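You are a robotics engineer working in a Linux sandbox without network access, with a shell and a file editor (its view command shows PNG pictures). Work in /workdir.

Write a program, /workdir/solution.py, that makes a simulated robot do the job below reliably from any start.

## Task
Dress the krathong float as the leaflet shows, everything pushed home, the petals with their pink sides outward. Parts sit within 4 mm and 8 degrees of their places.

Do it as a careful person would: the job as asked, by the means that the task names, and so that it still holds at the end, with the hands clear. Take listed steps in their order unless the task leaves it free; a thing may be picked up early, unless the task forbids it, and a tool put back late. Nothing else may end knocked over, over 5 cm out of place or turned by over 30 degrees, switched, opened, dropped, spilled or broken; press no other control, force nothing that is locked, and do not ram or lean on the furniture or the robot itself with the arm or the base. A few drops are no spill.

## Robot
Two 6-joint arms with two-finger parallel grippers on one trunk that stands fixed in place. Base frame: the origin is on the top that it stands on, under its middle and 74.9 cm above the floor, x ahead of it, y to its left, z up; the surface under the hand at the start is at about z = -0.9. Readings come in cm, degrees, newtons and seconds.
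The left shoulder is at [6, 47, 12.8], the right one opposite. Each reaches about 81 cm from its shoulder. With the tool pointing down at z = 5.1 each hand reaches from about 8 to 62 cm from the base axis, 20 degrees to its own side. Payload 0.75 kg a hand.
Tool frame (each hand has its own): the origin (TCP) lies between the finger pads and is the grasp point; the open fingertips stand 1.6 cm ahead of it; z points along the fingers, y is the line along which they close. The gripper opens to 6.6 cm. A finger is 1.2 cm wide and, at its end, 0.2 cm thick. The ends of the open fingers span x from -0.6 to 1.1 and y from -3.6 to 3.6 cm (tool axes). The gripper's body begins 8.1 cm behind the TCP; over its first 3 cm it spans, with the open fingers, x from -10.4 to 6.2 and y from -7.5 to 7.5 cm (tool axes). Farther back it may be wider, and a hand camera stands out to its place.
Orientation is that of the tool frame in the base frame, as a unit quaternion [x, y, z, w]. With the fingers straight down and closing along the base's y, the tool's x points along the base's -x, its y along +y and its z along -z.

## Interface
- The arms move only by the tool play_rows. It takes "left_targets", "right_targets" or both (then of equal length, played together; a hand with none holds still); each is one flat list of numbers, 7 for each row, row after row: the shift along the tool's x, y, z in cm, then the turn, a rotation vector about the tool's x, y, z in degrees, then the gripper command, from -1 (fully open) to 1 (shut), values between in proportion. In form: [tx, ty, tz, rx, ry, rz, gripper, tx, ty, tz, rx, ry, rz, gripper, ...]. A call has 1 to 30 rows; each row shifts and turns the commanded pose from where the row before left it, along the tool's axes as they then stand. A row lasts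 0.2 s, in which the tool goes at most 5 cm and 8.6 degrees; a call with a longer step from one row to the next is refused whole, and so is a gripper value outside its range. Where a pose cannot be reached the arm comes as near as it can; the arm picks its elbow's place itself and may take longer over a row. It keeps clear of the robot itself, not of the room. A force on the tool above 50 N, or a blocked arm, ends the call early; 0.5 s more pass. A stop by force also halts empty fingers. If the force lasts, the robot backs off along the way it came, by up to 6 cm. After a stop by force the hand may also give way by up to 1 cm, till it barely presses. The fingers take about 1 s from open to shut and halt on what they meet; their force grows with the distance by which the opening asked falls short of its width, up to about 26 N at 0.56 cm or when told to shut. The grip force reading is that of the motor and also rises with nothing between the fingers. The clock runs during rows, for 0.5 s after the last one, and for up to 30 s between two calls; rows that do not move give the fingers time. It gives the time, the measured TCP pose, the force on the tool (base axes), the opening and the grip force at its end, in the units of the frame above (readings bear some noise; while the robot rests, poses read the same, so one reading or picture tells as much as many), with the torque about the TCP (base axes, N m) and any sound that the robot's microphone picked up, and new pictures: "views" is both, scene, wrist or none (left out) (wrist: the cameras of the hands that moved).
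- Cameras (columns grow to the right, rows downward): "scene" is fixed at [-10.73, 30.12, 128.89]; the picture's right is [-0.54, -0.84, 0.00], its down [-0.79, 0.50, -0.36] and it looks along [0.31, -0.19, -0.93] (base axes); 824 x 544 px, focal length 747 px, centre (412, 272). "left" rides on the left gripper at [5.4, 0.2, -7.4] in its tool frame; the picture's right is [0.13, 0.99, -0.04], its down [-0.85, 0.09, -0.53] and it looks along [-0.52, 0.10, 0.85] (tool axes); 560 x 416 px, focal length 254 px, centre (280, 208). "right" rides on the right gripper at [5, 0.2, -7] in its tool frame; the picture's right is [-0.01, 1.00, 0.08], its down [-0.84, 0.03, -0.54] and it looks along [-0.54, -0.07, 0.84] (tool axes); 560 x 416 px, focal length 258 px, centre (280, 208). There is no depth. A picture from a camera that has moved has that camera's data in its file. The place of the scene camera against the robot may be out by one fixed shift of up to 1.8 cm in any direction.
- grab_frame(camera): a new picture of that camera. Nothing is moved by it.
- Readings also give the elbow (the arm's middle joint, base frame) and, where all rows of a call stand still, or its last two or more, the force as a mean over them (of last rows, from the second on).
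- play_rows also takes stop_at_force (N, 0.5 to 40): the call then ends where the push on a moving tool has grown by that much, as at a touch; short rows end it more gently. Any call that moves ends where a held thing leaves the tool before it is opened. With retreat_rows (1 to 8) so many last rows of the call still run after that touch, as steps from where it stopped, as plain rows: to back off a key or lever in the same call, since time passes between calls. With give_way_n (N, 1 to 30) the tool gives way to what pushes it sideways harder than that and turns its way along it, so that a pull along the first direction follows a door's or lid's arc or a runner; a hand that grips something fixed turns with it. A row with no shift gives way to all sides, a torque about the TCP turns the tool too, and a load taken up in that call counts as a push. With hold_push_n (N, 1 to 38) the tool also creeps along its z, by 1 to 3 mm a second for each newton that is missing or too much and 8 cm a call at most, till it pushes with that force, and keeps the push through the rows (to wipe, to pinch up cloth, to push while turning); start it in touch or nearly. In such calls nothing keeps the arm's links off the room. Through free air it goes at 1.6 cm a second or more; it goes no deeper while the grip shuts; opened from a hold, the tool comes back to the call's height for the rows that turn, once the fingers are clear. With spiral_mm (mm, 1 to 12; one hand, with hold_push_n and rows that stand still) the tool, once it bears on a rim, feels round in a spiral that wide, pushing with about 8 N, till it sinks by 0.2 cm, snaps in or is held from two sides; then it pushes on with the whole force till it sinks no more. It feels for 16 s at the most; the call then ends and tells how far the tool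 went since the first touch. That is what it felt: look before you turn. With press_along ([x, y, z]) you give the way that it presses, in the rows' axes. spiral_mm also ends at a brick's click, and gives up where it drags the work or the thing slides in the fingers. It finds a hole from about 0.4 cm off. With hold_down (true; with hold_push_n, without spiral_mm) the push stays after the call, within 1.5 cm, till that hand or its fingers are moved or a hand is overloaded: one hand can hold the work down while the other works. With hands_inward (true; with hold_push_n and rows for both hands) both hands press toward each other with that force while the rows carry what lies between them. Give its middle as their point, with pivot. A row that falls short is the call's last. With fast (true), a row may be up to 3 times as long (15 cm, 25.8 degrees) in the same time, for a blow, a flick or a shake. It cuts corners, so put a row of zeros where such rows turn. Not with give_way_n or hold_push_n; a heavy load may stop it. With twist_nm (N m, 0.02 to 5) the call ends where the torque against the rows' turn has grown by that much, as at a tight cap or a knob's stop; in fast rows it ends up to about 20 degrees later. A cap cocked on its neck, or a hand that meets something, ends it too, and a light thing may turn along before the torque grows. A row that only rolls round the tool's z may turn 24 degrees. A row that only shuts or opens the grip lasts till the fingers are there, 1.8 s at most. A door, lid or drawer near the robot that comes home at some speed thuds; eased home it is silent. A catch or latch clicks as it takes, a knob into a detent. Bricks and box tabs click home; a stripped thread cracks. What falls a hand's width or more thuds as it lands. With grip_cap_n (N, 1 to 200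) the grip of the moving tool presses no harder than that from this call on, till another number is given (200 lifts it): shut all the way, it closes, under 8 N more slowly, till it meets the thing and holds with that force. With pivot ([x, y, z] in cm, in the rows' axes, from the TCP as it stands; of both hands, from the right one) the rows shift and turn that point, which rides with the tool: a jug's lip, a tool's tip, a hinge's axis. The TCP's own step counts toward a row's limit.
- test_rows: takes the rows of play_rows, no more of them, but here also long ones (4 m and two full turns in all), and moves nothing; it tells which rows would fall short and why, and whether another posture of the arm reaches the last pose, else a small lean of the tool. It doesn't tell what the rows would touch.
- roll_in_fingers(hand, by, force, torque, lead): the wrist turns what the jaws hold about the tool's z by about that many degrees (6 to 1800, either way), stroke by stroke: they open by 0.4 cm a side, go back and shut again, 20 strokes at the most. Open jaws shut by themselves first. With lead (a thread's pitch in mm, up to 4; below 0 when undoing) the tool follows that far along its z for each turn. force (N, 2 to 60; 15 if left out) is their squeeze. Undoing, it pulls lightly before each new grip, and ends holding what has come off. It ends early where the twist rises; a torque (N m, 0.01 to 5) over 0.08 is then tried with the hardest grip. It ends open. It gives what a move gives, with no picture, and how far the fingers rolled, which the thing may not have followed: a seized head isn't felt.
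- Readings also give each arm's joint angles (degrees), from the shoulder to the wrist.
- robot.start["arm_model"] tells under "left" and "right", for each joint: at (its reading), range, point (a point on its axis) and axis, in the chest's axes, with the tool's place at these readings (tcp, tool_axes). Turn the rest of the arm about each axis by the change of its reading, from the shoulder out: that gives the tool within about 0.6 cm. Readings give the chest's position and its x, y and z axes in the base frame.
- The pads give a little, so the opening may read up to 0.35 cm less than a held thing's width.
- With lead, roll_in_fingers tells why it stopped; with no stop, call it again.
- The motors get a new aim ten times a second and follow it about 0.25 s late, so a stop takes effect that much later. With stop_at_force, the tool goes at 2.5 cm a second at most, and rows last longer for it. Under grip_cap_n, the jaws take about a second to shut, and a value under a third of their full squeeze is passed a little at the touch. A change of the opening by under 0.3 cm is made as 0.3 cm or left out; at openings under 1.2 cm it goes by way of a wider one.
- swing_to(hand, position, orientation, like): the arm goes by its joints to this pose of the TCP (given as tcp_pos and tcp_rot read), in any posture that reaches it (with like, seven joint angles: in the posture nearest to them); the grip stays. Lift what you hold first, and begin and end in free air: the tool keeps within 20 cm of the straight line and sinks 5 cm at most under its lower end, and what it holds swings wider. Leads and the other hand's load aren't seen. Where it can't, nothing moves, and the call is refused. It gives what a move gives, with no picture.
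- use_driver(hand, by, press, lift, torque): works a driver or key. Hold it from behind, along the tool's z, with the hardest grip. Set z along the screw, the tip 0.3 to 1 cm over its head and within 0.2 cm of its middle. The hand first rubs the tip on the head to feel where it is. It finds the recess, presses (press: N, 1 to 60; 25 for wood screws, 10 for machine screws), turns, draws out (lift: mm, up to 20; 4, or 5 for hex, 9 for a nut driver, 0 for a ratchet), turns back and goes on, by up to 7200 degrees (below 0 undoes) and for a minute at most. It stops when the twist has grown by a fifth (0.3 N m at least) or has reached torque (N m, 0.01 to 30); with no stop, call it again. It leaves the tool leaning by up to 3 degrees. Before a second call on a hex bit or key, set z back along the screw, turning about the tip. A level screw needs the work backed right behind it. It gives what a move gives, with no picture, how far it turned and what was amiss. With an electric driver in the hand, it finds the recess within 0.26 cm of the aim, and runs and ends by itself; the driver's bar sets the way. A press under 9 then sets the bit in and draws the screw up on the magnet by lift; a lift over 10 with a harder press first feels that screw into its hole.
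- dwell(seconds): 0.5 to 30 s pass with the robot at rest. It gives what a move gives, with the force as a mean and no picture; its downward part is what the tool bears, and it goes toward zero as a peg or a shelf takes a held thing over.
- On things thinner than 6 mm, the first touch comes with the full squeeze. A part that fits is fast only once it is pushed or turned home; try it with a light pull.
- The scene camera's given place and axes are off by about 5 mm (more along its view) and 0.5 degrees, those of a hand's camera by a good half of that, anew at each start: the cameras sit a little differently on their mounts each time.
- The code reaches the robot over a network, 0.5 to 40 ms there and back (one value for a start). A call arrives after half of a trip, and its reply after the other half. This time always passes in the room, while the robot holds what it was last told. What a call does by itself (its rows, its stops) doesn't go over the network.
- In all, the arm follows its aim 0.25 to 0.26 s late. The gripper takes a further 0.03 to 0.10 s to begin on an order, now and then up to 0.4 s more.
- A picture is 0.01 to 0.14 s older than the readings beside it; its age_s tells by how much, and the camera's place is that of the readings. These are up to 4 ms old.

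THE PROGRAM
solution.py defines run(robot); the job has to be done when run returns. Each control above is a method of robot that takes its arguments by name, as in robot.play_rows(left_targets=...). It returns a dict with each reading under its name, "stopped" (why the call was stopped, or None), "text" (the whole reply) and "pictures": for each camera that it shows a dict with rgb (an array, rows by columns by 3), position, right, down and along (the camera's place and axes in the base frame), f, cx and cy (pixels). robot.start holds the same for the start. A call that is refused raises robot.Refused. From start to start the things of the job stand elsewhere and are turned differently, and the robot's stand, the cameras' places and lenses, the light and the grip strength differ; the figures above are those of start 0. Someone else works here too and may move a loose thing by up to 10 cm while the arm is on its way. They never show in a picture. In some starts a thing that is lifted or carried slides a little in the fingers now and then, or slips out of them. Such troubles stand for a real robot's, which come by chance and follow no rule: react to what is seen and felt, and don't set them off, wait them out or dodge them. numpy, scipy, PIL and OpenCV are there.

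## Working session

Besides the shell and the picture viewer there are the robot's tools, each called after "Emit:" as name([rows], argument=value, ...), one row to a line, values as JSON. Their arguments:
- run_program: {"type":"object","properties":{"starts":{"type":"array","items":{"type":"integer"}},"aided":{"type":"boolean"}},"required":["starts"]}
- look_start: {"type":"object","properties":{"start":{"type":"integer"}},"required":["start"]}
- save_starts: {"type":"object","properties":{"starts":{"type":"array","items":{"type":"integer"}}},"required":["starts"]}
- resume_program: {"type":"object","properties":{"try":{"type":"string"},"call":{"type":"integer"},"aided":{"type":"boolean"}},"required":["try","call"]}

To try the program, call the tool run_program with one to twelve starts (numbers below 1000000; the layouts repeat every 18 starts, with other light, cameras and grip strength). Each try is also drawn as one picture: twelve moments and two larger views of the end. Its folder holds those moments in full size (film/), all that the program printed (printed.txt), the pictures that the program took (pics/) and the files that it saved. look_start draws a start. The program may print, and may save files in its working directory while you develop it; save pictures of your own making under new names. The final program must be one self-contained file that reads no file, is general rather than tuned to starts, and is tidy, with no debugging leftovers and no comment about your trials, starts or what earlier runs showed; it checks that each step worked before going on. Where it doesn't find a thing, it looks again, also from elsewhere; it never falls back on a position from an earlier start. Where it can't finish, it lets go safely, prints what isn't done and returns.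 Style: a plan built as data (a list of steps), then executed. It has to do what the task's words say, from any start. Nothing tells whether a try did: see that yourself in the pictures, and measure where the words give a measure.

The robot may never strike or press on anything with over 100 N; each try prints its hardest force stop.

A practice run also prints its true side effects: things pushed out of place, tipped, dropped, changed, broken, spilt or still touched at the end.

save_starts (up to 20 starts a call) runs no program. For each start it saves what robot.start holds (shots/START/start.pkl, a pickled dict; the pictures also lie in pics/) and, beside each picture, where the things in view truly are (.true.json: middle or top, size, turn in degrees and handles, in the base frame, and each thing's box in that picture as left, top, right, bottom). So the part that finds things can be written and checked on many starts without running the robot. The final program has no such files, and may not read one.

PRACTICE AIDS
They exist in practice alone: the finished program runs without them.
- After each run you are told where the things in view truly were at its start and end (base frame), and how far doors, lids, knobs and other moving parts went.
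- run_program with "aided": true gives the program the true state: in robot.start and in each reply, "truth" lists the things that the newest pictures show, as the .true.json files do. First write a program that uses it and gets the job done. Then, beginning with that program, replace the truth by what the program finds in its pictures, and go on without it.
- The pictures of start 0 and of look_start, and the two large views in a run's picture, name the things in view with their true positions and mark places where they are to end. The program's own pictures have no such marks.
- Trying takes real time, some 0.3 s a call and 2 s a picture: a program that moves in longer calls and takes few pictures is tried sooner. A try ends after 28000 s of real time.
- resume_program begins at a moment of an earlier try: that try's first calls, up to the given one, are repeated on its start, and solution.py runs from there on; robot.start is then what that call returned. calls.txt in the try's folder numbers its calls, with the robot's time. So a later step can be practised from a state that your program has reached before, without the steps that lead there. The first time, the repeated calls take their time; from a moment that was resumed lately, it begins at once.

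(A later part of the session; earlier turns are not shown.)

Emit:
run_program(starts=[0,1,2,3,5,6], aided=true)

```text
start 0: the program ran to its end; ended at 1741 s after 1084 calls; force stops 0; side effects: none; picture: runs/014_start0/film.png
truly, at the start (base frame, cm): banana trunk float middle [35.9, 0.9, 1.1], turned -88.0 degrees; marigold middle [26.1, -19.3, 2.4], turned -30.0 degrees; marigold middle [26.8, -26.7, 2.4], turned -40.0 degrees; marigold middle [27.4, -34.2, 2.4], turned 15.0 degrees; marigold middle [33.4, -22.2, 2.4], turned -160.0 degrees; marigold middle [34.1, -30.1, 2.4], turned -44.0 degrees; folded leaf petal middle [18.6, 32.6, 4.8], turned -80.0 degrees; folded leaf petal middle [20.6, 21.8, 4.8], turned -80.0 degrees; folded leaf petal middle [26.1, 33.9, 4.8], turned -80.0 degrees; folded leaf petal middle [28.0, 23.1, 4.8], turned -80.0 degrees; folded leaf petal middle [33.5, 35.3, 4.8], turned -80.0 degrees; folded leaf petal middle [35.5, 24.5, 4.8], turned -80.0 degrees; folded leaf petal middle [41.0, 36.6, 4.8], turned -80.0 degrees; folded leaf petal middle [42.9, 25.8, 4.8], turned -80.0 degrees; yellow candle middle [41.2, -25.5, 4.9], turned -156.0 degrees; incense stick middle [48.0, -17.0, 8.1], turned -85.0 degrees
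truly, at the end (base frame, cm): banana trunk float middle [35.9, 0.8, 1.1], turned -88.0 degrees; marigold middle [31.8, -2.3, 3.7], turned -64.0 degrees; marigold middle [37.7, -4.1, 3.7], turned -72.0 degrees; marigold middle [37.4, 5.8, 3.7], turned 3.0 degrees; marigold middle [31.7, 3.7, 3.7], turned -120.0 degrees; marigold middle [41.1, 0.9, 3.7], turned -62.0 degrees; folded leaf petal middle [41.9, -4.9, 6.2], turned 49.0 degrees; folded leaf petal middle [29.9, 6.5, 6.2], turned -133.0 degrees; folded leaf petal middle [30.2, -5.2, 6.2], turned -43.0 degrees; folded leaf petal middle [35.7, 9.8, 6.2], turned -179.0 degrees; folded leaf petal middle [41.6, 6.8, 6.2], turned 137.0 degrees; folded leaf petal middle [44.9, 1.1, 6.2], turned 91.0 degrees; folded leaf petal middle [36.2, -8.1, 6.2], turned 2.0 degrees; folded leaf petal middle [27.0, 0.5, 6.2], turned -88.0 degrees; yellow candle middle [35.9, 0.8, 6.3], turned -130.0 degrees; incense stick middle [35.1, -1.0, 9.5], turned -62.0 degrees

start 1: the program ran to its end; ended at 835 s after 250 calls; force stops 2, the hardest at 50 N; side effects: none; picture: runs/014_start1/film.png
truly, at the start (base frame, cm): banana trunk float middle [37.0, 0.0, 1.6], turned -85.0 degrees; marigold middle [25.4, -18.4, 2.7], turned -32.0 degrees; marigold middle [25.5, -25.4, 2.7], turned 52.0 degrees; marigold middle [25.5, -32.3, 2.7], turned -103.0 degrees; marigold middle [31.9, -21.6, 2.7], turned -51.0 degrees; marigold middle [32.0, -29.0, 2.7], turned -31.0 degrees; folded leaf petal middle [22.0, 36.0, 5.0], turned -88.0 degrees; folded leaf petal middle [22.4, 25.8, 5.0], turned -88.0 degrees; folded leaf petal middle [29.0, 36.3, 5.0], turned -88.0 degrees; folded leaf petal middle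 [29.4, 26.1, 5.0], turned -88.0 degrees; folded leaf petal middle [36.0, 36.6, 5.0], turned -88.0 degrees; folded leaf petal middle [36.5, 26.4, 5.0], turned -88.0 degrees; folded leaf petal middle [43.0, 36.9, 5.0], turned -87.0 degrees; folded leaf petal middle [43.5, 26.7, 5.0], turned -88.0 degrees; yellow candle middle [38.9, -25.2, 5.1], turned 127.0 degrees; incense stick middle [45.5, -17.7, 8.1], turned -89.0 degrees
truly, at the end (base frame, cm): banana trunk float middle [37.0, 0.0, 1.6], turned -85.0 degrees; marigold middle [25.4, -18.4, 2.7], turned -32.0 degrees; marigold middle [25.5, -25.4, 2.7], turned 52.0 degrees; marigold middle [25.5, -32.3, 2.7], turned -103.0 degrees; marigold middle [31.9, -21.6, 2.7], turned -51.0 degrees; marigold middle [32.0, -29.0, 2.7], turned -31.0 degrees; folded leaf petal middle [22.0, 36.0, 5.0], turned -88.0 degrees; folded leaf petal middle [22.4, 25.8, 5.0], turned -88.0 degrees; folded leaf petal middle [29.0, 36.3, 5.0], turned -88.0 degrees; folded leaf petal middle [29.4, 26.1, 5.0], turned -88.0 degrees; folded leaf petal middle [36.0, 36.6, 5.0], turned -88.0 degrees; folded leaf petal middle [36.5, 26.4, 5.0], turned -88.0 degrees; folded leaf petal middle [43.0, 36.9, 5.0], turned -87.0 degrees; folded leaf petal middle [43.5, 26.7, 5.0], turned -88.0 degrees; yellow candle middle [38.9, -25.2, 5.1], turned 127.0 degrees; incense stick middle [45.5, -17.7, 8.1], turned -89.0 degrees
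Not done: the right hand was stopped.

start 2: the program ran to its end; ended at 843 s after 404 calls; force stops 0; side effects: none; picture: runs/014_start2/film.png
truly, at the start (base frame, cm): banana trunk float middle [34.3, -2.3, 1.4], turned -93.0 degrees; marigold middle [22.6, -28.2, 2.5], turned 128.0 degrees; marigold middle [23.1, -35.3, 2.5], turned 32.0 degrees; marigold middle [28.9, -23.9, 2.5], turned -105.0 degrees; marigold middle [29.5, -31.5, 2.5], turned 114.0 degrees; folded leaf petal middle [17.0, 32.4, 4.8], turned -85.0 degrees; folded leaf petal middle [17.9, 22.1, 4.8], turned -85.0 degrees; folded leaf petal middle [24.1, 33.0, 4.8], turned -85.0 degrees; folded leaf petal middle [25.0, 22.7, 4.8], turned -85.0 degrees; folded leaf petal middle [31.3, 33.7, 4.8], turned -85.0 degrees; folded leaf petal middle [32.2, 23.3, 4.8], turned -85.0 degrees; folded leaf petal middle [38.4, 34.3, 4.8], turned -85.0 degrees; folded leaf petal middle [39.3, 24.0, 4.8], turned -85.0 degrees; yellow candle middle [36.2, -27.2, 5.0], turned -89.0 degrees; incense stick middle [42.5, -19.0, 8.0], turned -86.0 degrees; incense stick middle [43.4, -26.4, 8.0], turned -86.0 degrees
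truly, at the end (base frame, cm): banana trunk float middle [34.5, -2.0, 1.4], turned -92.0 degrees; marigold middle [30.4, -4.7, 3.9], turned -69.0 degrees; marigold middle [39.3, -2.2, 3.9], turned -147.0 degrees; marigold middle [36.2, 2.6, 3.9], turned 75.0 degrees; marigold middle [35.8, -6.8, 3.9], turned -31.0 degrees; marigold middle [30.6, 1.1, 3.9], turned 165.0 degrees; folded leaf petal middle [16.9, 32.4, 4.8], turned -84.0 degrees; folded leaf petal middle [17.9, 22.1, 4.8], turned -85.0 degrees; folded leaf petal middle [24.1, 33.0, 4.8], turned -85.0 degrees; folded leaf petal middle [25.0, 22.7, 4.8], turned -85.0 degrees; folded leaf petal middle [31.3, 33.7, 4.8], turned -85.0 degrees; folded leaf petal middle [32.2, 23.3, 4.8], turned -85.0 degrees; folded leaf petal middle [38.4, 34.3, 4.8], turned -85.0 degrees; folded leaf petal middle [39.3, 24.0, 4.8], turned -85.0 degrees; yellow candle middle [35.7, -28.0, 5.0], turned -87.0 degrees; incense stick middle [41.7, -19.6, 8.0], turned -84.0 degrees
Not done: the left hand was stopped.

start 3: the program ran to its end; ended at 1224 s after 325 calls; force stops 0; side effects: none; picture: runs/014_start3/film.png
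truly, at the start (base frame, cm): banana trunk float middle [38.6, -3.0, 1.0], turned -74.0 degrees; marigold middle [27.9, -23.8, 2.2], turned 112.0 degrees; marigold middle [28.6, -31.0, 2.2], turned 39.0 degrees; marigold middle [29.2, -38.1, 2.2], turned 9.0 degrees; marigold middle [34.9, -26.5, 2.2], turned 85.0 degrees; marigold middle [35.6, -34.2, 2.2], turned 71.0 degrees; folded leaf petal middle [20.7, 32.0, 4.5], turned -89.0 degrees; folded leaf petal middle [20.8, 21.5, 4.5], turned -89.0 degrees; folded leaf petal middle [28.0, 32.1, 4.5], turned -89.0 degrees; folded leaf petal middle [28.1, 21.6, 4.5], turned -89.0 degrees; folded leaf petal middle [35.3, 32.3, 4.5], turned -89.0 degrees; folded leaf petal middle [35.4, 21.7, 4.5], turned -89.0 degrees; folded leaf petal middle [42.6, 32.4, 4.5], turned -89.0 degrees; folded leaf petal middle [42.7, 21.8, 4.5], turned -89.0 degrees; incense stick middle [48.7, -21.3, 7.7], turned -85.0 degrees; incense stick middle [49.8, -29.1, 7.7], turned -85.0 degrees
truly, at the end (base frame, cm): banana trunk float middle [38.6, -3.0, 1.0], turned -74.0 degrees; marigold middle [27.9, -23.8, 2.2], turned 112.0 degrees; marigold middle [28.6, -31.0, 2.2], turned 39.0 degrees; marigold middle [29.2, -38.1, 2.2], turned 9.0 degrees; marigold middle [34.9, -26.5, 2.2], turned 85.0 degrees; marigold middle [35.6, -34.2, 2.2], turned 71.0 degrees; folded leaf petal middle [20.7, 32.0, 4.5], turned -89.0 degrees; folded leaf petal middle [20.8, 21.5, 4.5], turned -89.0 degrees; folded leaf petal middle [28.0, 32.1, 4.5], turned -89.0 degrees; folded leaf petal middle [28.1, 21.6, 4.5], turned -89.0 degrees; folded leaf petal middle [35.3, 32.3, 4.5], turned -89.0 degrees; folded leaf petal middle [35.4, 21.7, 4.5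], turned -89.0 degrees; folded leaf petal middle [42.6, 32.4, 4.5], turned -89.0 degrees; folded leaf petal middle [42.7, 21.8, 4.5], turned -89.0 degrees; yellow candle middle [42.4, -29.7, 4.7], turned -79.0 degrees; incense stick middle [48.7, -21.3, 7.7], turned -85.0 degrees
Not done: not all parts are to be seen.

start 5: the program ran to its end; ended at 1164 s after 318 calls; force stops 0; side effects: none; picture: runs/014_start5/film.png
truly, at the start (base frame, cm): banana trunk float middle [34.9, -4.7, 1.6], turned -96.0 degrees; marigold middle [21.2, -21.8, 2.8], turned -171.0 degrees; marigold middle [20.8, -29.1, 2.8], turned -25.0 degrees; marigold middle [20.5, -36.4, 2.8], turned -81.0 degrees; marigold middle [27.8, -25.5, 2.8], turned -95.0 degrees; marigold middle [27.4, -33.3, 2.8], turned -99.0 degrees; folded leaf petal middle [21.4, 34.6, 5.1], turned -94.0 degrees; folded leaf petal middle [20.7, 24.0, 5.1], turned -94.0 degrees; folded leaf petal middle [28.8, 34.1, 5.1], turned -94.0 degrees; folded leaf petal middle [28.1, 23.5, 5.1], turned -94.0 degrees; folded leaf petal middle [36.2, 33.7, 5.1], turned -94.0 degrees; folded leaf petal middle [35.5, 23.0, 5.1], turned -94.0 degrees; folded leaf petal middle [43.5, 33.2, 5.1], turned -94.0 degrees; folded leaf petal middle [42.8, 22.5, 5.1], turned -94.0 degrees; yellow candle middle [34.9, -29.8, 5.3], turned 103.0 degrees; incense stick middle [42.4, -22.2, 8.4], turned -93.0 degrees
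truly, at the end (base frame, cm): banana trunk float middle [34.9, -4.7, 1.6], turned -96.0 degrees; marigold middle [21.2, -21.8, 2.8], turned -171.0 degrees; marigold middle [20.8, -29.1, 2.8], turned -25.0 degrees; marigold middle [20.5, -36.4, 2.8], turned -81.0 degrees; marigold middle [27.8, -25.5, 2.8], turned -95.0 degrees; marigold middle [27.4, -33.3, 2.8], turned -99.0 degrees; folded leaf petal middle [21.4, 34.6, 5.1], turned -94.0 degrees; folded leaf petal middle [20.7, 24.0, 5.1], turned -94.0 degrees; folded leaf petal middle [28.8, 34.1, 5.1], turned -94.0 degrees; folded leaf petal middle [28.1, 23.5, 5.1], turned -94.0 degrees; folded leaf petal middle [36.2, 33.7, 5.1], turned -94.0 degrees; folded leaf petal middle [35.5, 23.0, 5.1], turned -94.0 degrees; folded leaf petal middle [43.5, 33.2, 5.1], turned -94.0 degrees; folded leaf petal middle [42.8, 22.5, 5.1], turned -94.0 degrees; yellow candle middle [34.9, -29.8, 5.3], turned 103.0 degrees; incense stick middle [42.4, -22.2, 8.4], turned -93.0 degrees
Not done: not all parts are to be seen.

start 6: the program ran to its end; ended at 1186 s after 314 calls; force stops 0; side effects: none; picture: runs/014_start6/film.png
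truly, at the start (base frame, cm): banana trunk float middle [39.2, -3.1, 1.6], turned -88.0 degrees; marigold middle [28.7, -27.2, 2.9], turned -121.0 degrees; marigold middle [30.0, -34.5, 2.9], turned 77.0 degrees; marigold middle [31.3, -41.7, 2.9], turned -32.0 degrees; marigold middle [36.1, -29.4, 2.9], turned -33.0 degrees; marigold middle [37.5, -37.1, 2.9], turned 38.0 degrees; folded leaf petal middle [20.0, 31.6, 5.3], turned -85.0 degrees; folded leaf petal middle [21.1, 20.9, 5.3], turned -85.0 degrees; folded leaf petal middle [27.5, 32.3, 5.3], turned -85.0 degrees; folded leaf petal middle [28.5, 21.5, 5.3], turned -85.0 degrees; folded leaf petal middle [34.9, 33.0, 5.3], turned -85.0 degrees; folded leaf petal middle [35.9, 22.2, 5.3], turned -85.0 degrees; folded leaf petal middle [42.4, 33.7, 5.3], turned -85.0 degrees; folded leaf petal middle [43.4, 22.9, 5.3], turned -85.0 degrees; yellow candle middle [44.0, -31.9, 5.4], turned -128.0 degrees; incense stick middle [50.1, -23.0, 8.6], turned -80.0 degrees
truly, at the end (base frame, cm): banana trunk float middle [39.2, -3.1, 1.6], turned -88.0 degrees; marigold middle [28.7, -27.2, 2.9], turned -121.0 degrees; marigold middle [30.0, -34.5, 2.9], turned 77.0 degrees; marigold middle [31.3, -41.7, 2.9], turned -32.0 degrees; marigold middle [36.1, -29.4, 2.9], turned -33.0 degrees; marigold middle [37.5, -37.1, 2.9], turned 38.0 degrees; folded leaf petal middle [20.0, 31.6, 5.3], turned -85.0 degrees; folded leaf petal middle [21.1, 20.9, 5.3], turned -85.0 degrees; folded leaf petal middle [27.5, 32.3, 5.3], turned -85.0 degrees; folded leaf petal middle [28.5, 21.5, 5.3], turned -85.0 degrees; folded leaf petal middle [34.9, 33.0, 5.3], turned -85.0 degrees; folded leaf petal middle [35.9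, 22.2, 5.3], turned -85.0 degrees; folded leaf petal middle [42.4, 33.7, 5.3], turned -85.0 degrees; folded leaf petal middle [43.4, 22.9, 5.3], turned -85.0 degrees; yellow candle middle [44.0, -31.9, 5.4], turned -128.0 degrees; incense stick middle [50.1, -23.0, 8.6], turned -80.0 degrees
Not done: not all parts are to be seen.
```

```bash
cd /workdir && cat /tmp/fake.out | cut -c1-70; grep -a "TROUB\|STOP\|NOTE\|MISS\|NOT HOME\|no view\|END" runs/014_start{0,1,2}/trace.txt | cut -c10-260; grep -a "gauge .*\[\|hover\|SUNK\|MISS" runs/014_start0/trace.txt | cut -c1-130 | head -90
```

```text
8 seated 17 hits 0 miss 0 noview 0 trouble 1 863 1275 END 65.08 65.07
4 seated 17 hits 1 miss 0 noview 0 trouble 0 901 1312 END 63.29 63.27
7 seated 17 hits 1 miss 0 noview 0 trouble 0 907 1332 END 92.77 126.16
9 seated 17 hits 1 miss 0 noview 0 trouble 0 893 1304 END 61.82 183.14
10 seated 17 hits 1 miss 0 noview 0 trouble 0 861 1268 END 95.48 238.5
11 seated 17 hits 0 miss 0 noview 0 trouble 0 951 1400 END 60.18 297.5
12 seated 17 hits 1 miss 0 noview 0 trouble 0 901 1314 END 124.32 356.
13 seated 17 hits 1 miss 0 noview 0 trouble 0 898 1320 END 56.24 411.5
14 seated 17 hits 0 miss 0 noview 0 trouble 0 895 1320 END 63.37 472.7
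15 seated 17 hits 2 miss 0 noview 0 trouble 0 952 1406 END 63.96 531.4
16 seated 17 hits 0 miss 0 noview 0 trouble 0 956 1400 END 68.13 591.4
17 seated 17 hits 0 miss 0 noview 0 trouble 0 841 1243 END 92.91 659.0
start0/trace.txt:188 554 NOT HOME
start0/trace.txt:233 611 NOT HOME
start0/trace.txt:276 658 NOT HOME
start0/trace.txt:319 710 NOT HOME
start0/trace.txt:669 1220 NOT HOME
start0/trace.txt:860 1472 NOT HOME
start0/trace.txt:903 1525 MISS incense 14 0 0.36
start0/trace.txt:993 1625 MISS incense 15 0 0.1
start0/trace.txt:1084 1740 END 2811.7 121.63
start1/trace.txt:82 276 STOP stopped in row 29 (right hand): the force on the tool passed its limit at 50 N (the readings are from after the stop); the commanded pose is now the measured one
start1/trace.txt:82 276 NOTE the right upper arm leant on something, up to 40 N
start1/trace.txt:82 276 NOTE hardest press of base, trunk or arm so far: 40 N
start1/trace.txt:82 276 NOTE stops so far: 1, the hardest at 50 N
start1/trace.txt:82 276 NOTE stopped in row 29 (right hand): the force on the tool passed its limit at 50 N (the readings are from after the stop); the commanded pose is now the measured one
start1/trace.txt:83 277 NOTE the right upper arm leant on something, up to 7 N
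start1/trace.txt:83 277 NOTE hardest press of base, trunk or arm so far: 40 N
start1/trace.txt:83 277 NOTE stops so far: 1, the hardest at 50 N
start1/trace.txt:83 277 TROUBLE the right hand was stopped
start1/trace.txt:84 278 NOTE hardest press of base, trunk or arm so far: 40 N
start1/trace.txt:84 278 NOTE stops so far: 1, the hardest at 50 N
start1/trace.txt:85 278 NOTE hardest press of base, trunk or arm so far: 40 N
start1/trace.txt:85 278 NOTE stops so far: 1, the hardest at 50 N
start1/trace.txt:86 283 NOTE hardest press of base, trunk or arm so far: 40 N
start1/trace.txt:86 283 NOTE stops so far: 1, the hardest at 50 N
start1/trace.txt:87 284 NOTE hardest press of base, trunk or arm so far: 40 N
start1/trace.txt:87 284 NOTE stops so far: 1, the hardest at 50 N
start1/trace.txt:88 286 NOTE hardest press of base, trunk or arm so far: 40 N
start1/trace.txt:88 286 NOTE stops so far: 1, the hardest at 50 N
start1/trace.txt:89 288 NOTE hardest press of base, trunk or arm so far: 40 N
start1/trace.txt:89 288 NOTE stops so far: 1, the hardest at 50 N
start1/trace.txt:90 289 NOTE hardest press of base, trunk or arm so far: 40 N
start1/trace.txt:90 289 NOTE stops so far: 1, the hardest at 50 N
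start1/trace.txt:91 293 NOTE hardest press of base, trunk or arm so far: 40 N
start1/trace.txt:91 293 NOTE stops so far: 1, the hardest at 50 N
start1/trace.txt:92 294 NOTE hardest press of base, trunk or arm so far: 40 N
start1/trace.txt:92 294 NOTE stops so far: 1, the hardest at 50 N
start1/trace.txt:93 297 NOTE hardest press of base, trunk or arm so far: 40 N
start1/trace.txt:93 297 NOTE stops so far: 1, the hardest at 50 N
start1/trace.txt:94 298 NOTE hardest press of base, trunk or arm so far: 40 N
start1/trace.txt:94 298 NOTE stops so far: 1, the hardest at 50 N
start1/trace.txt:95 303 NOTE hardest press of base, trunk or arm so far: 40 N
start1/trace.txt:95 303 NOTE stops so far: 1, the hardest at 50 N
start1/trace.txt:96 304 NOTE hardest press of base, trunk or arm so far: 40 N
start1/trace.txt:96 304 NOTE stops so far: 1, the hardest at 50 N
start1/trace.txt:97 305 NOTE hardest press of base, trunk or arm so far: 40 N
start1/trace.txt:97 305 NOTE stops so far: 1, the hardest at 50 N
start1/trace.txt:98 308 NOTE hardest press of base, trunk or arm so far: 40 N
start1/trace.txt:98 308 NOTE stops so far: 1, the hardest at 50 N
start1/trace.txt:99 309 NOTE hardest press of base, trunk or arm so far: 40 N
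start1/trace.txt:99 309 NOTE stops so far: 1, the hardest at 50 N
start1/trace.txt:100 316 NOTE hardest press of base, trunk or arm so far: 40 N
start1/trace.txt:100 316 NOTE stops so far: 1, the hardest at 50 N
start1/trace.txt:101 317 NOTE hardest press of base, trunk or arm so far: 40 N
start1/trace.txt:101 317 NOTE stops so far: 1, the hardest at 50 N
start1/trace.txt:102 322 NOTE hardest press of base, trunk or arm so far: 40 N
start1/trace.txt:102 322 NOTE stops so far: 1, the hardest at 50 N
start1/trace.txt:103 323 NOTE hardest press of base, trunk or arm so far: 40 N
start1/trace.txt:103 323 NOTE stops so far: 1, the hardest at 50 N
start1/trace.txt:104 325 NOTE hardest press of base, trunk or arm so far: 40 N
start1/trace.txt:104 325 NOTE stops so far: 1, the hardest at 50 N
start1/trace.txt:105 328 NOTE hardest press of base, trunk or arm so far: 40 N
start1/trace.txt:105 328 NOTE stops so far: 1, the hardest at 50 N
start1/trace.txt:106 329 NOTE hardest press of base, trunk or arm so far: 40 N
start1/trace.txt:106 329 NOTE stops so far: 1, the hardest at 50 N
start1/trace.txt:107 332 NOTE hardest press of base, trunk or arm so far: 40 N
start1/trace.txt:107 332 NOTE stops so far: 1, the hardest at 50 N
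start1/trace.txt:108 333 NOTE hardest press of base, trunk or arm so far: 40 N
start1/trace.txt:108 333 NOTE stops so far: 1, the hardest at 50 N
start1/trace.txt:109 337 NOTE hardest press of base, trunk or arm so far: 40 N
start1/trace.txt:109 337 NOTE stops so far: 1, the hardest at 50 N
start1/trace.txt:110 338 NOTE hardest press of base, trunk or arm so far: 40 N
start1/trace.txt:110 338 NOTE stops so far: 1, the hardest at 50 N
start1/trace.txt:111 339 NOTE hardest press of base, trunk or arm so far: 40 N
start1/trace.txt:111 339 NOTE stops so far: 1, the hardest at 50 N
start1/trace.txt:112 346 NOTE hardest press of base, trunk or arm so far: 40 N
start1/trace.txt:112 346 NOTE stops so far: 1, the hardest at 50 N
start1/trace.txt:113 346 NOTE hardest press of base, trunk or arm so far: 40 N
start1/trace.txt:113 346 NOTE stops so far: 1, the hardest at 50 N
start1/trace.txt:114 350 NOTE hardest press of base, trunk or arm so far: 40 N
start1/trace.txt:114 350 NOTE stops so far: 1, the hardest at 50 N
start1/trace.txt:115 351 NOTE hardest press of base, trunk or arm so far: 40 N
start1/trace.txt:115 351 NOTE stops so far: 1, the hardest at 50 N
start1/trace.txt:116 353 NOTE hardest press of base, trunk or arm so far: 40 N
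start1/trace.txt:116 353 NOTE stops so far: 1, the hardest at 50 N
start1/trace.txt:117 354 NOTE hardest press of base, trunk or arm so far: 40 N
start1/trace.txt:117 354 NOTE stops so far: 1, the hardest at 50 N
start1/trace.txt:118 359 NOTE hardest press of base, trunk or arm so far: 40 N
start1/trace.txt:118 359 NOTE stops so far: 1, the hardest at 50 N
start1/trace.txt:119 360 NOTE hardest press of base, trunk or arm so far: 40 N
start1/trace.txt:119 360 NOTE stops so far: 1, the hardest at 50 N
start1/trace.txt:120 366 NOTE hardest press of base, trunk or arm so far: 40 N
start1/trace.txt:120 366 NOTE stops so far: 1, the hardest at 50 N
start1/trace.txt:121 371 NOTE hardest press of base, trunk or arm so far: 40 N
start1/trace.txt:121 371 NOTE stops so far: 1, the hardest at 50 N
start1/trace.txt:122 372 NOTE hardest press of base, trunk or arm so far: 40 N
start1/trace.txt:122 372 NOTE stops so far: 1, the hardest at 50 N
start1/trace.txt:123 373 NOTE hardest press of base, trunk or arm so far: 40 N
start1/trace.txt:123 373 NOTE stops so far: 1, the hardest at 50 N
start1/trace.txt:124 377 NOTE hardest press of base, trunk or arm so far: 40 N
start1/trace.txt:124 377 NOTE stops so far: 1, the hardest at 50 N
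start1/trace.txt:125 378 NOTE hardest press of base, trunk or arm so far: 40 N
start1/trace.txt:125 378 NOTE stops so far: 1, the hardest at 50 N
start1/trace.txt:126 381 NOTE hardest press of base, trunk or arm so far: 40 N
start1/trace.txt:126 381 NOTE stops so far: 1, the hardest at 50 N
start1/trace.txt:127 382 NOTE hardest press of base, trunk or arm so far: 40 N
start1/trace.txt:127 382 NOTE stops so far: 1, the hardest at 50 N
start1/trace.txt:128 390 NOTE hardest press of base, trunk or arm so far: 40 N
start1/trace.txt:128 390 NOTE stops so far: 1, the hardest at 50 N
start1/trace.txt:129 392 NOTE hardest press of base, trunk or arm so far: 40 N
start1/trace.txt:129 392 NOTE stops so far: 1, the hardest at 50 N
start1/trace.txt:130 393 NOTE hardest press of base, trunk or arm so far: 40 N
start1/trace.txt:130 393 NOTE stops so far: 1, the hardest at 50 N
start1/trace.txt:131 400 NOTE hardest press of base, trunk or arm so far: 40 N
start1/trace.txt:131 400 NOTE stops so far: 1, the hardest at 50 N
start1/trace.txt:132 400 NOTE hardest press of base, trunk or arm so far: 40 N
start1/trace.txt:132 400 NOTE stops so far: 1, the hardest at 50 N
start1/trace.txt:133 401 NOTE hardest press of base, trunk or arm so far: 40 N
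start1/trace.txt:133 401 NOTE stops so far: 1, the hardest at 50 N
start1/trace.txt:134 407 NOTE hardest press of base, trunk or arm so far: 40 N
start1/trace.txt:134 407 NOTE stops so far: 1, the hardest at 50 N
start1/trace.txt:135 408 NOTE hardest press of base, trunk or arm so far: 40 N
start1/trace.txt:135 408 NOTE stops so far: 1, the hardest at 50 N
start1/trace.txt:136 411 NOTE hardest press of base, trunk or arm so far: 40 N
start1/trace.txt:136 411 NOTE stops so far: 1, the hardest at 50 N
start1/trace.txt:137 412 NOTE hardest press of base, trunk or arm so far: 40 N
start1/trace.txt:137 412 NOTE stops so far: 1, the hardest at 50 N
start1/trace.txt:138 432 NOTE hardest press of base, trunk or arm so far: 40 N
start1/trace.txt:138 432 NOTE stops so far: 1, the hardest at 50 N
start1/trace.txt:139 438 NOTE hardest press of base, trunk or arm so far: 40 N
start1/trace.txt:139 438 NOTE stops so far: 1, the hardest at 50 N
start1/trace.txt:140 441 NOTE hardest press of base, trunk or arm so far: 40 N
start1/trace.txt:140 441 NOTE stops so far: 1, the hardest at 50 N
start1/trace.txt:141 442 NOTE hardest press of base, trunk or arm so far: 40 N
start1/trace.txt:141 442 NOTE stops so far: 1, the hardest at 50 N
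start1/trace.txt:142 447 NOTE hardest press of base, trunk or arm so far: 40 N
start1/trace.txt:142 447 NOTE stops so far: 1, the hardest at 50 N
start1/trace.txt:143 448 NOTE hardest press of base, trunk or arm so far: 40 N
start1/trace.txt:143 448 NOTE stops so far: 1, the hardest at 50 N
start1/trace.txt:144 455 NOTE hardest press of base, trunk or arm so far: 40 N
start1/trace.txt:144 455 NOTE stops so far: 1, the hardest at 50 N
start1/trace.txt:145 457 NOTE hardest press of base, trunk or arm so far: 40 N
start1/trace.txt:145 457 NOTE stops so far: 1, the hardest at 50 N
start1/trace.txt:146 458 NOTE hardest press of base, trunk or arm so far: 40 N
start1/trace.txt:146 458 NOTE stops so far: 1, the hardest at 50 N
start1/trace.txt:147 462 NOTE hardest press of base, trunk or arm so far: 40 N
start1/trace.txt:147 462 NOTE stops so far: 1, the hardest at 50 N
start1/trace.txt:148 463 NOTE hardest press of base, trunk or arm so far: 40 N
start1/trace.txt:148 463 NOTE stops so far: 1, the hardest at 50 N
start1/trace.txt:149 469 NOTE hardest press of base, trunk or arm so far: 40 N
start1/trace.txt:149 469 NOTE stops so far: 1, the hardest at 50 N
start1/trace.txt:150 475 NOTE hardest press of base, trunk or arm so far: 40 N
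start1/trace.txt:150 475 NOTE stops so far: 1, the hardest at 50 N
start1/trace.txt:151 478 NOTE hardest press of base, trunk or arm so far: 40 N
start1/trace.txt:151 478 NOTE stops so far: 1, the hardest at 50 N
start1/trace.txt:152 479 NOTE hardest press of base, trunk or arm so far: 40 N
start1/trace.txt:152 479 NOTE stops so far: 1, the hardest at 50 N
start1/trace.txt:153 485 NOTE hardest press of base, trunk or arm so far: 40 N
start1/trace.txt:153 485 NOTE stops so far: 1, the hardest at 50 N
start1/trace.txt:154 486 NOTE hardest press of base, trunk or arm so far: 40 N
start1/trace.txt:154 486 NOTE stops so far: 1, the hardest at 50 N
start1/trace.txt:155 492 NOTE hardest press of base, trunk or arm so far: 40 N
start1/trace.txt:155 492 NOTE stops so far: 1, the hardest at 50 N
start1/trace.txt:156 492 NOTE hardest press of base, trunk or arm so far: 40 N
start1/trace.txt:156 492 NOTE stops so far: 1, the hardest at 50 N
start1/trace.txt:157 495 NOTE hardest press of base, trunk or arm so far: 40 N
start1/trace.txt:157 495 NOTE stops so far: 1, the hardest at 50 N
start1/trace.txt:158 496 NOTE hardest press of base, trunk or arm so far: 40 N
start1/trace.txt:158 496 NOTE stops so far: 1, the hardest at 50 N
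start1/trace.txt:159 524 NOTE hardest press of base, trunk or arm so far: 40 N
start1/trace.txt:159 524 NOTE stops so far: 1, the hardest at 50 N
start1/trace.txt:160 531 NOTE hardest press of base, trunk or arm so far: 40 N
start1/trace.txt:160 531 NOTE stops so far: 1, the hardest at 50 N
start1/trace.txt:161 535 NOTE hardest press of base, trunk or arm so far: 40 N
start1/trace.txt:161 535 NOTE stops so far: 1, the hardest at 50 N
start1/trace.txt:162 536 NOTE hardest press of base, trunk or arm so far: 40 N
start1/trace.txt:162 536 NOTE stops so far: 1, the hardest at 50 N
start1/trace.txt:163 539 NOTE hardest press of base, trunk or arm so far: 40 N
start1/trace.txt:163 539 NOTE stops so far: 1, the hardest at 50 N
start1/trace.txt:164 540 NOTE hardest press of base, trunk or arm so far: 40 N
start1/trace.txt:164 540 NOTE stops so far: 1, the hardest at 50 N
start1/trace.txt:165 547 NOTE hardest press of base, trunk or arm so far: 40 N
start1/trace.txt:165 547 NOTE stops so far: 1, the hardest at 50 N
start1/trace.txt:166 554 STOP stopped in row 30 (right hand): the arm was blocked (upper arm on something outside); the commanded pose is now the measured one
start1/trace.txt:166 554 NOTE the right upper arm leant on something, up to 55 N
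start1/trace.txt:166 554 NOTE hardest press of base, trunk or arm so far: 53 N
start1/trace.txt:166 554 NOTE stops so far: 2, the hardest at 50 N
start1/trace.txt:166 554 NOTE stopped in row 30 (right hand): the arm was blocked (upper arm on something outside); the commanded pose is now the measured one
start1/trace.txt:167 554 NOTE hardest press of base, trunk or arm so far: 53 N
start1/trace.txt:167 554 NOTE stops so far: 2, the hardest at 50 N
start1/trace.txt:167 554 TROUBLE the right hand was stopped
start1/trace.txt:168 555 NOTE hardest press of base, trunk or arm so far: 53 N
start1/trace.txt:168 555 NOTE stops so far: 2, the hardest at 50 N
start1/trace.txt:169 556 NOTE hardest press of base, trunk or arm so far: 53 N
< truncated lines 206-229 >
start1/trace.txt:181 583 NOTE stops so far: 2, the hardest at 50 N
start1/trace.txt:182 586 NOTE hardest press of base, trunk or arm so far: 53 N
start1/trace.txt:182 586 NOTE stops so far: 2, the hardest at 50 N
start1/trace.txt:183 587 NOTE hardest press of base, trunk or arm so far: 53 N
start1/trace.txt:183 587 NOTE stops so far: 2, the hardest at 50 N
start1/trace.txt:184 593 NOTE hardest press of base, trunk or arm so far: 53 N
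start1/trace.txt:184 593 NOTE stops so far: 2, the hardest at 50 N
start1/trace.txt:185 594 NOTE hardest press of base, trunk or arm so far: 53 N
start1/trace.txt:185 594 NOTE stops so far: 2, the hardest at 50 N
start1/trace.txt:186 600 NOTE hardest press of base, trunk or arm so far: 53 N
start1/trace.txt:186 600 NOTE stops so far: 2, the hardest at 50 N
start1/trace.txt:187 601 NOTE hardest press of base, trunk or arm so far: 53 N
start1/trace.txt:187 601 NOTE stops so far: 2, the hardest at 50 N
start1/trace.txt:188 602 NOTE hardest press of base, trunk or arm so far: 53 N
start1/trace.txt:188 602 NOTE stops so far: 2, the hardest at 50 N
start1/trace.txt:189 606 NOTE hardest press of base, trunk or arm so far: 53 N
start1/trace.txt:189 606 NOTE stops so far: 2, the hardest at 50 N
start1/trace.txt:190 607 NOTE hardest press of base, trunk or arm so far: 53 N
start1/trace.txt:190 607 NOTE stops so far: 2, the hardest at 50 N
start1/trace.txt:191 610 NOTE hardest press of base, trunk or arm so far: 53 N
start1/trace.txt:191 610 NOTE stops so far: 2, the hardest at 50 N
start1/trace.txt:192 611 NOTE hardest press of base, trunk or arm so far: 53 N
start1/trace.txt:192 611 NOTE stops so far: 2, the hardest at 50 N
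start1/trace.txt:193 614 NOTE hardest press of base, trunk or arm so far: 53 N
start1/trace.txt:193 614 NOTE stops so far: 2, the hardest at 50 N
start1/trace.txt:194 615 NOTE hardest press of base, trunk or arm so far: 53 N
start1/trace.txt:194 615 NOTE stops so far: 2, the hardest at 50 N
start1/trace.txt:195 617 NOTE hardest press of base, trunk or arm so far: 53 N
start1/trace.txt:195 617 NOTE stops so far: 2, the hardest at 50 N
start1/trace.txt:196 623 NOTE hardest press of base, trunk or arm so far: 53 N
start1/trace.txt:196 623 NOTE stops so far: 2, the hardest at 50 N
start1/trace.txt:197 624 NOTE hardest press of base, trunk or arm so far: 53 N
start1/trace.txt:197 624 NOTE stops so far: 2, the hardest at 50 N
start1/trace.txt:198 627 NOTE hardest press of base, trunk or arm so far: 53 N
start1/trace.txt:198 627 NOTE stops so far: 2, the hardest at 50 N
start1/trace.txt:199 628 NOTE hardest press of base, trunk or arm so far: 53 N
start1/trace.txt:199 628 NOTE stops so far: 2, the hardest at 50 N
start1/trace.txt:200 631 NOTE hardest press of base, trunk or arm so far: 53 N
start1/trace.txt:200 631 NOTE stops so far: 2, the hardest at 50 N
start1/trace.txt:201 632 NOTE hardest press of base, trunk or arm so far: 53 N
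start1/trace.txt:201 632 NOTE stops so far: 2, the hardest at 50 N
start1/trace.txt:202 636 NOTE hardest press of base, trunk or arm so far: 53 N
start1/trace.txt:202 636 NOTE stops so far: 2, the hardest at 50 N
start1/trace.txt:203 637 NOTE hardest press of base, trunk or arm so far: 53 N
start1/trace.txt:203 637 NOTE stops so far: 2, the hardest at 50 N
start1/trace.txt:204 643 NOTE hardest press of base, trunk or arm so far: 53 N
start1/trace.txt:204 643 NOTE stops so far: 2, the hardest at 50 N
start1/trace.txt:205 649 NOTE hardest press of base, trunk or arm so far: 53 N
start1/trace.txt:205 649 NOTE stops so far: 2, the hardest at 50 N
start1/trace.txt:206 650 NOTE hardest press of base, trunk or arm so far: 53 N
start1/trace.txt:206 650 NOTE stops so far: 2, the hardest at 50 N
start1/trace.txt:207 651 NOTE hardest press of base, trunk or arm so far: 53 N
start1/trace.txt:207 651 NOTE stops so far: 2, the hardest at 50 N
start1/trace.txt:208 655 NOTE hardest press of base, trunk or arm so far: 53 N
start1/trace.txt:208 655 NOTE stops so far: 2, the hardest at 50 N
start1/trace.txt:209 656 NOTE hardest press of base, trunk or arm so far: 53 N
start1/trace.txt:209 656 NOTE stops so far: 2, the hardest at 50 N
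start1/trace.txt:210 659 NOTE hardest press of base, trunk or arm so far: 53 N
start1/trace.txt:210 659 NOTE stops so far: 2, the hardest at 50 N
start1/trace.txt:211 659 NOTE hardest press of base, trunk or arm so far: 53 N
start1/trace.txt:211 659 NOTE stops so far: 2, the hardest at 50 N
start1/trace.txt:212 667 NOTE hardest press of base, trunk or arm so far: 53 N
start1/trace.txt:212 667 NOTE stops so far: 2, the hardest at 50 N
start1/trace.txt:213 669 NOTE hardest press of base, trunk or arm so far: 53 N
start1/trace.txt:213 669 NOTE stops so far: 2, the hardest at 50 N
start1/trace.txt:214 670 NOTE hardest press of base, trunk or arm so far: 53 N
start1/trace.txt:214 670 NOTE stops so far: 2, the hardest at 50 N
start1/trace.txt:215 677 NOTE hardest press of base, trunk or arm so far: 53 N
start1/trace.txt:215 677 NOTE stops so far: 2, the hardest at 50 N
start1/trace.txt:216 678 NOTE hardest press of base, trunk or arm so far: 53 N
start1/trace.txt:216 678 NOTE stops so far: 2, the hardest at 50 N
start1/trace.txt:217 683 NOTE hardest press of base, trunk or arm so far: 53 N
start1/trace.txt:217 683 NOTE stops so far: 2, the hardest at 50 N
start1/trace.txt:218 684 NOTE hardest press of base, trunk or arm so far: 53 N
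start1/trace.txt:218 684 NOTE stops so far: 2, the hardest at 50 N
start1/trace.txt:219 688 NOTE hardest press of base, trunk or arm so far: 53 N
start1/trace.txt:219 688 NOTE stops so far: 2, the hardest at 50 N
start1/trace.txt:220 688 NOTE hardest press of base, trunk or arm so far: 53 N
start1/trace.txt:220 688 NOTE stops so far: 2, the hardest at 50 N
start1/trace.txt:221 710 NOTE hardest press of base, trunk or arm so far: 53 N
start1/trace.txt:221 710 NOTE stops so far: 2, the hardest at 50 N
start1/trace.txt:222 717 NOTE hardest press of base, trunk or arm so far: 53 N
start1/trace.txt:222 717 NOTE stops so far: 2, the hardest at 50 N
start1/trace.txt:223 720 NOTE hardest press of base, trunk or arm so far: 53 N
start1/trace.txt:223 720 NOTE stops so far: 2, the hardest at 50 N
start1/trace.txt:224 721 NOTE hardest press of base, trunk or arm so far: 53 N
start1/trace.txt:224 721 NOTE stops so far: 2, the hardest at 50 N
start1/trace.txt:225 726 NOTE hardest press of base, trunk or arm so far: 53 N
start1/trace.txt:225 726 NOTE stops so far: 2, the hardest at 50 N
start1/trace.txt:226 727 NOTE hardest press of base, trunk or arm so far: 53 N
start1/trace.txt:226 727 NOTE stops so far: 2, the hardest at 50 N
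start1/trace.txt:227 734 NOTE hardest press of base, trunk or arm so far: 53 N
start1/trace.txt:227 734 NOTE stops so far: 2, the hardest at 50 N
start1/trace.txt:228 736 NOTE hardest press of base, trunk or arm so far: 53 N
start1/trace.txt:228 736 NOTE stops so far: 2, the hardest at 50 N
start1/trace.txt:229 737 NOTE hardest press of base, trunk or arm so far: 53 N
start1/trace.txt:229 737 NOTE stops so far: 2, the hardest at 50 N
start1/trace.txt:230 741 NOTE hardest press of base, trunk or arm so far: 53 N
start1/trace.txt:230 741 NOTE stops so far: 2, the hardest at 50 N
start1/trace.txt:231 742 NOTE hardest press of base, trunk or arm so far: 53 N
start1/trace.txt:231 742 NOTE stops so far: 2, the hardest at 50 N
start1/trace.txt:232 748 NOTE hardest press of base, trunk or arm so far: 53 N
start1/trace.txt:232 748 NOTE stops so far: 2, the hardest at 50 N
start1/trace.txt:233 754 NOTE hardest press of base, trunk or arm so far: 53 N
start1/trace.txt:233 754 NOTE stops so far: 2, the hardest at 50 N
start1/trace.txt:234 757 NOTE hardest press of base, trunk or arm so far: 53 N
start1/trace.txt:234 757 NOTE stops so far: 2, the hardest at 50 N
start1/trace.txt:235 758 NOTE hardest press of base, trunk or arm so far: 53 N
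start1/trace.txt:235 758 NOTE stops so far: 2, the hardest at 50 N
start1/trace.txt:236 764 NOTE hardest press of base, trunk or arm so far: 53 N
start1/trace.txt:236 764 NOTE stops so far: 2, the hardest at 50 N
start1/trace.txt:237 765 NOTE hardest press of base, trunk or arm so far: 53 N
start1/trace.txt:237 765 NOTE stops so far: 2, the hardest at 50 N
start1/trace.txt:238 771 NOTE hardest press of base, trunk or arm so far: 53 N
start1/trace.txt:238 771 NOTE stops so far: 2, the hardest at 50 N
start1/trace.txt:239 772 NOTE hardest press of base, trunk or arm so far: 53 N
start1/trace.txt:239 772 NOTE stops so far: 2, the hardest at 50 N
start1/trace.txt:240 775 NOTE hardest press of base, trunk or arm so far: 53 N
start1/trace.txt:240 775 NOTE stops so far: 2, the hardest at 50 N
start1/trace.txt:241 776 NOTE hardest press of base, trunk or arm so far: 53 N
start1/trace.txt:241 776 NOTE stops so far: 2, the hardest at 50 N
start1/trace.txt:242 805 NOTE hardest press of base, trunk or arm so far: 53 N
start1/trace.txt:242 805 NOTE stops so far: 2, the hardest at 50 N
start1/trace.txt:243 811 NOTE hardest press of base, trunk or arm so far: 53 N
start1/trace.txt:243 811 NOTE stops so far: 2, the hardest at 50 N
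start1/trace.txt:244 815 NOTE hardest press of base, trunk or arm so far: 53 N
start1/trace.txt:244 815 NOTE stops so far: 2, the hardest at 50 N
start1/trace.txt:245 815 NOTE hardest press of base, trunk or arm so far: 53 N
start1/trace.txt:245 815 NOTE stops so far: 2, the hardest at 50 N
start1/trace.txt:246 819 NOTE hardest press of base, trunk or arm so far: 53 N
start1/trace.txt:246 819 NOTE stops so far: 2, the hardest at 50 N
start1/trace.txt:247 820 NOTE hardest press of base, trunk or arm so far: 53 N
start1/trace.txt:247 820 NOTE stops so far: 2, the hardest at 50 N
start1/trace.txt:248 827 NOTE hardest press of base, trunk or arm so far: 53 N
start1/trace.txt:248 827 NOTE stops so far: 2, the hardest at 50 N
start1/trace.txt:249 833 STOP stopped in row 30 (right hand): the force on the tool passed its limit at 50 N (the readings are from after the stop); the commanded pose is now the measured one
start1/trace.txt:249 833 NOTE the right upper arm leant on something, up to 40 N
start1/trace.txt:249 833 NOTE hardest press of base, trunk or arm so far: 53 N
start1/trace.txt:249 833 NOTE stops so far: 3, the hardest at 50 N
start1/trace.txt:249 833 NOTE stopped in row 30 (right hand): the force on the tool passed its limit at 50 N (the readings are from after the stop); the commanded pose is now the measured one
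start1/trace.txt:250 834 NOTE hardest press of base, trunk or arm so far: 53 N
start1/trace.txt:250 834 NOTE stops so far: 3, the hardest at 50 N
start1/trace.txt:250 834 TROUBLE the right hand was stopped
start1/trace.txt:250 834 END 981.54 134.43
start2/trace.txt:112 310 TROUBLE there is no way to set every marigold
start2/trace.txt:187 487 NOT HOME
start2/trace.txt:224 538 NOT HOME
start2/trace.txt:267 592 NOT HOME
start2/trace.txt:316 650 NOT HOME
start2/trace.txt:361 714 NOTE left hand out of reach, approached as far as the arm can: row 1 (row 1: the arm would meet the robot's body; short by 0.3 cm and 0.0 degrees)
start2/trace.txt:362 714 TROUBLE the left hand was stopped
start2/trace.txt:403 843 NOTE left hand out of reach, approached as far as the arm can: row 1 (row 1: the arm would meet the robot's body; short by 0.4 cm and 0.0 degrees)
start2/trace.txt:403 843 TROUBLE the left hand was stopped
start2/trace.txt:403 843 END 1089.66 73.13
168 532 gauge marigold [ 1.65 -0.02  4.24] [-0.19 -0.01  0.05] [-0.46  0.26 -1.46] [0.52 0.47] 2.92
172 540 hover [-0.01  0.01 -0.  ] [0.59 0.47] 2.92
185 549 SUNK marigold 10 0 2.0
207 584 gauge marigold [1.9  0.01 3.95] [ 0.02 -0.   -0.2 ] [0.42 2.43 1.16] [0.49 0.52] 2.88
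211 591 hover [0.04 0.   0.03] [0.53 0.51] 2.88
230 606 SUNK marigold 13 0 1.98
252 634 gauge marigold [1.98 0.01 3.91] [ 0.11 -0.04 -0.19] [1.3  1.47 0.1 ] [0.49 0.52] 2.81
255 639 hover [-0.05  0.02  0.03] [0.52 0.51] 2.81
273 654 SUNK marigold 11 0 1.94
294 685 gauge marigold [1.99 0.   3.87] [ 0.08  0.01 -0.27] [-0.19  3.03  0.05] [0.52 0.49] 2.84
298 691 hover [-0.01 -0.01  0.01] [0.5  0.49] 2.84
316 706 SUNK marigold 12 0 1.92
338 738 gauge marigold [1.95 0.01 3.71] [ 0.1   0.02 -0.45] [-1.62  3.18 -0.84] [0.46 0.52] 2.88
342 745 hover [-0.02  0.02  0.01] [0.55 0.49] 2.88
356 756 SUNK marigold 9 0 1.99
386 813 gauge petal [3.4  0.01 3.97] [-0.11 -0.03  0.  ] [-0.47 -0.35 -0.37] [0.48 0.61] 0.76
391 827 hover [ 0.02  0.01 -0.03] [0.51 0.62] 0.76
403 836 SUNK petal 7 0 1.82
426 881 gauge petal [ 3.02 -1.78  6.91] [-0.1   0.35  0.06] [-3.07 -0.27  1.02] [0.49 0.66] 0.76
431 894 hover [ 0.03  0.03 -0.06] [0.43 0.65] 0.76
451 911 SUNK petal 6 0 1.73
478 955 gauge petal [ 2.96 -0.01  4.38] [-0.06 -0.05 -0.08] [-0.13  1.13 -0.31] [0.51 0.61] 0.76
482 963 hover [0.03 0.03 0.04] [0.44 0.61] 0.76
506 982 SUNK petal 5 0 1.85
533 1029 gauge petal [ 2.25 -1.87  7.04] [ 0.03  0.28 -0.04] [-1.87 -0.7   5.04] [0.53 0.6 ] 0.83
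537 1039 hover [0.01 0.01 0.01] [0.53 0.59] 0.83
569 1071 SUNK petal 8 0 1.88
597 1124 gauge petal [ 4.03 -1.42  6.4 ] [-0.1   0.66  0.14] [-5.36 -1.01  3.2 ] [0.55 0.65] 0.79
602 1135 hover [-0.01  0.02 -0.03] [0.4  0.66] 0.79
620 1150 SUNK petal 6 0 1.75
649 1197 gauge petal [2.69 0.11 4.32] [-0.07  0.11 -0.17] [-1.15  1.15 -1.49] [0.6 0.7] 0.76
654 1206 hover [-0.01 -0.   -0.01] [0.46 0.7 ] 0.76
666 1215 SUNK petal 1 0 1.86
690 1256 gauge petal [2.77 0.08 4.25] [-0.06  0.09 -0.15] [-0.49  0.67 -0.45] [0.57 0.7 ] 0.76
694 1264 hover [ 0.02  0.02 -0.01] [0.47 0.7 ] 0.76
706 1273 SUNK petal 2 0 1.84
732 1312 gauge petal [2.82 0.04 4.25] [ 0.02  0.05 -0.18] [-0.12  1.26 -0.93] [0.56 0.71] 0.76
737 1320 hover [ 0.01 -0.01  0.02] [0.51 0.72] 0.76
749 1329 SUNK petal 3 0 1.89
769 1358 gauge petal [ 2.07 -2.01  7.09] [ 0.    0.12 -0.16] [-0.95  0.15  0.88] [0.56 0.69] 0.79
774 1368 hover [ 0.03 -0.   -0.01] [0.52 0.69] 0.79
793 1384 SUNK petal 4 0 1.84
820 1430 gauge candle [ 4.42 -0.07  7.39] [ 0.25 -0.1   0.11] [ 0.66 -0.97 -0.65] [0.45 0.53] 1.08
825 1439 hover [ 0.   -0.08  0.05] [0.47 0.53] 1.08
857 1467 SUNK candle 0 0 1.91
881 1502 gauge incense [ 5.92  0.02 10.55] [0.03 0.01 0.03] [-0.4  -0.15 -0.49] [0.49 0.69] 0.36
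886 1511 hover [-0.01 -0.04 -0.07] [0.6  0.69] 0.36
903 1525 MISS incense 14 0 0.36
912 1536 gauge incense [ 5.81  0.02 10.6 ] [-0.11  0.02  0.08] [-0.22 -0.68 -0.23] [0.5  0.68] 0.36
917 1544 hover [-0.01 -0.04 -0.06] [0.57 0.68] 0.36
938 1561 SUNK incense 14 1 2.02
962 1595 gauge incense [ 5.88  0.02 10.32] [-0.1   0.04 -0.24] [ 0.03 -0.2   0.54] [0.48 0.68] 0.36
967 1604 hover [-0.03  0.02 -0.04] [0.45 0.68] 0.36
993 1625 MISS incense 15 0 0.1
1001 1635 gauge incense [ 5.85 -0.   10.36] [-0.02 -0.03  0.06] [ 0.49 -0.22  0.31] [0.49 0.68] 0.36
1006 1643 hover [-0.02 -0.03 -0.08] [0.46 0.68] 0.36
1020 1653 SUNK incense 15 1 1.97
1044 1687 gauge incense [ 6.04  0.02 10.43] [ 0.01 -0.02 -0.21] [ 0.1  -0.06  0.07] [0.51 0.68] 0.36
1049 1696 hover [ 0.09 -0.06  0.09] [0.43 0.69] 0.36
1074 1717 SUNK incense 16 0 2.01
```

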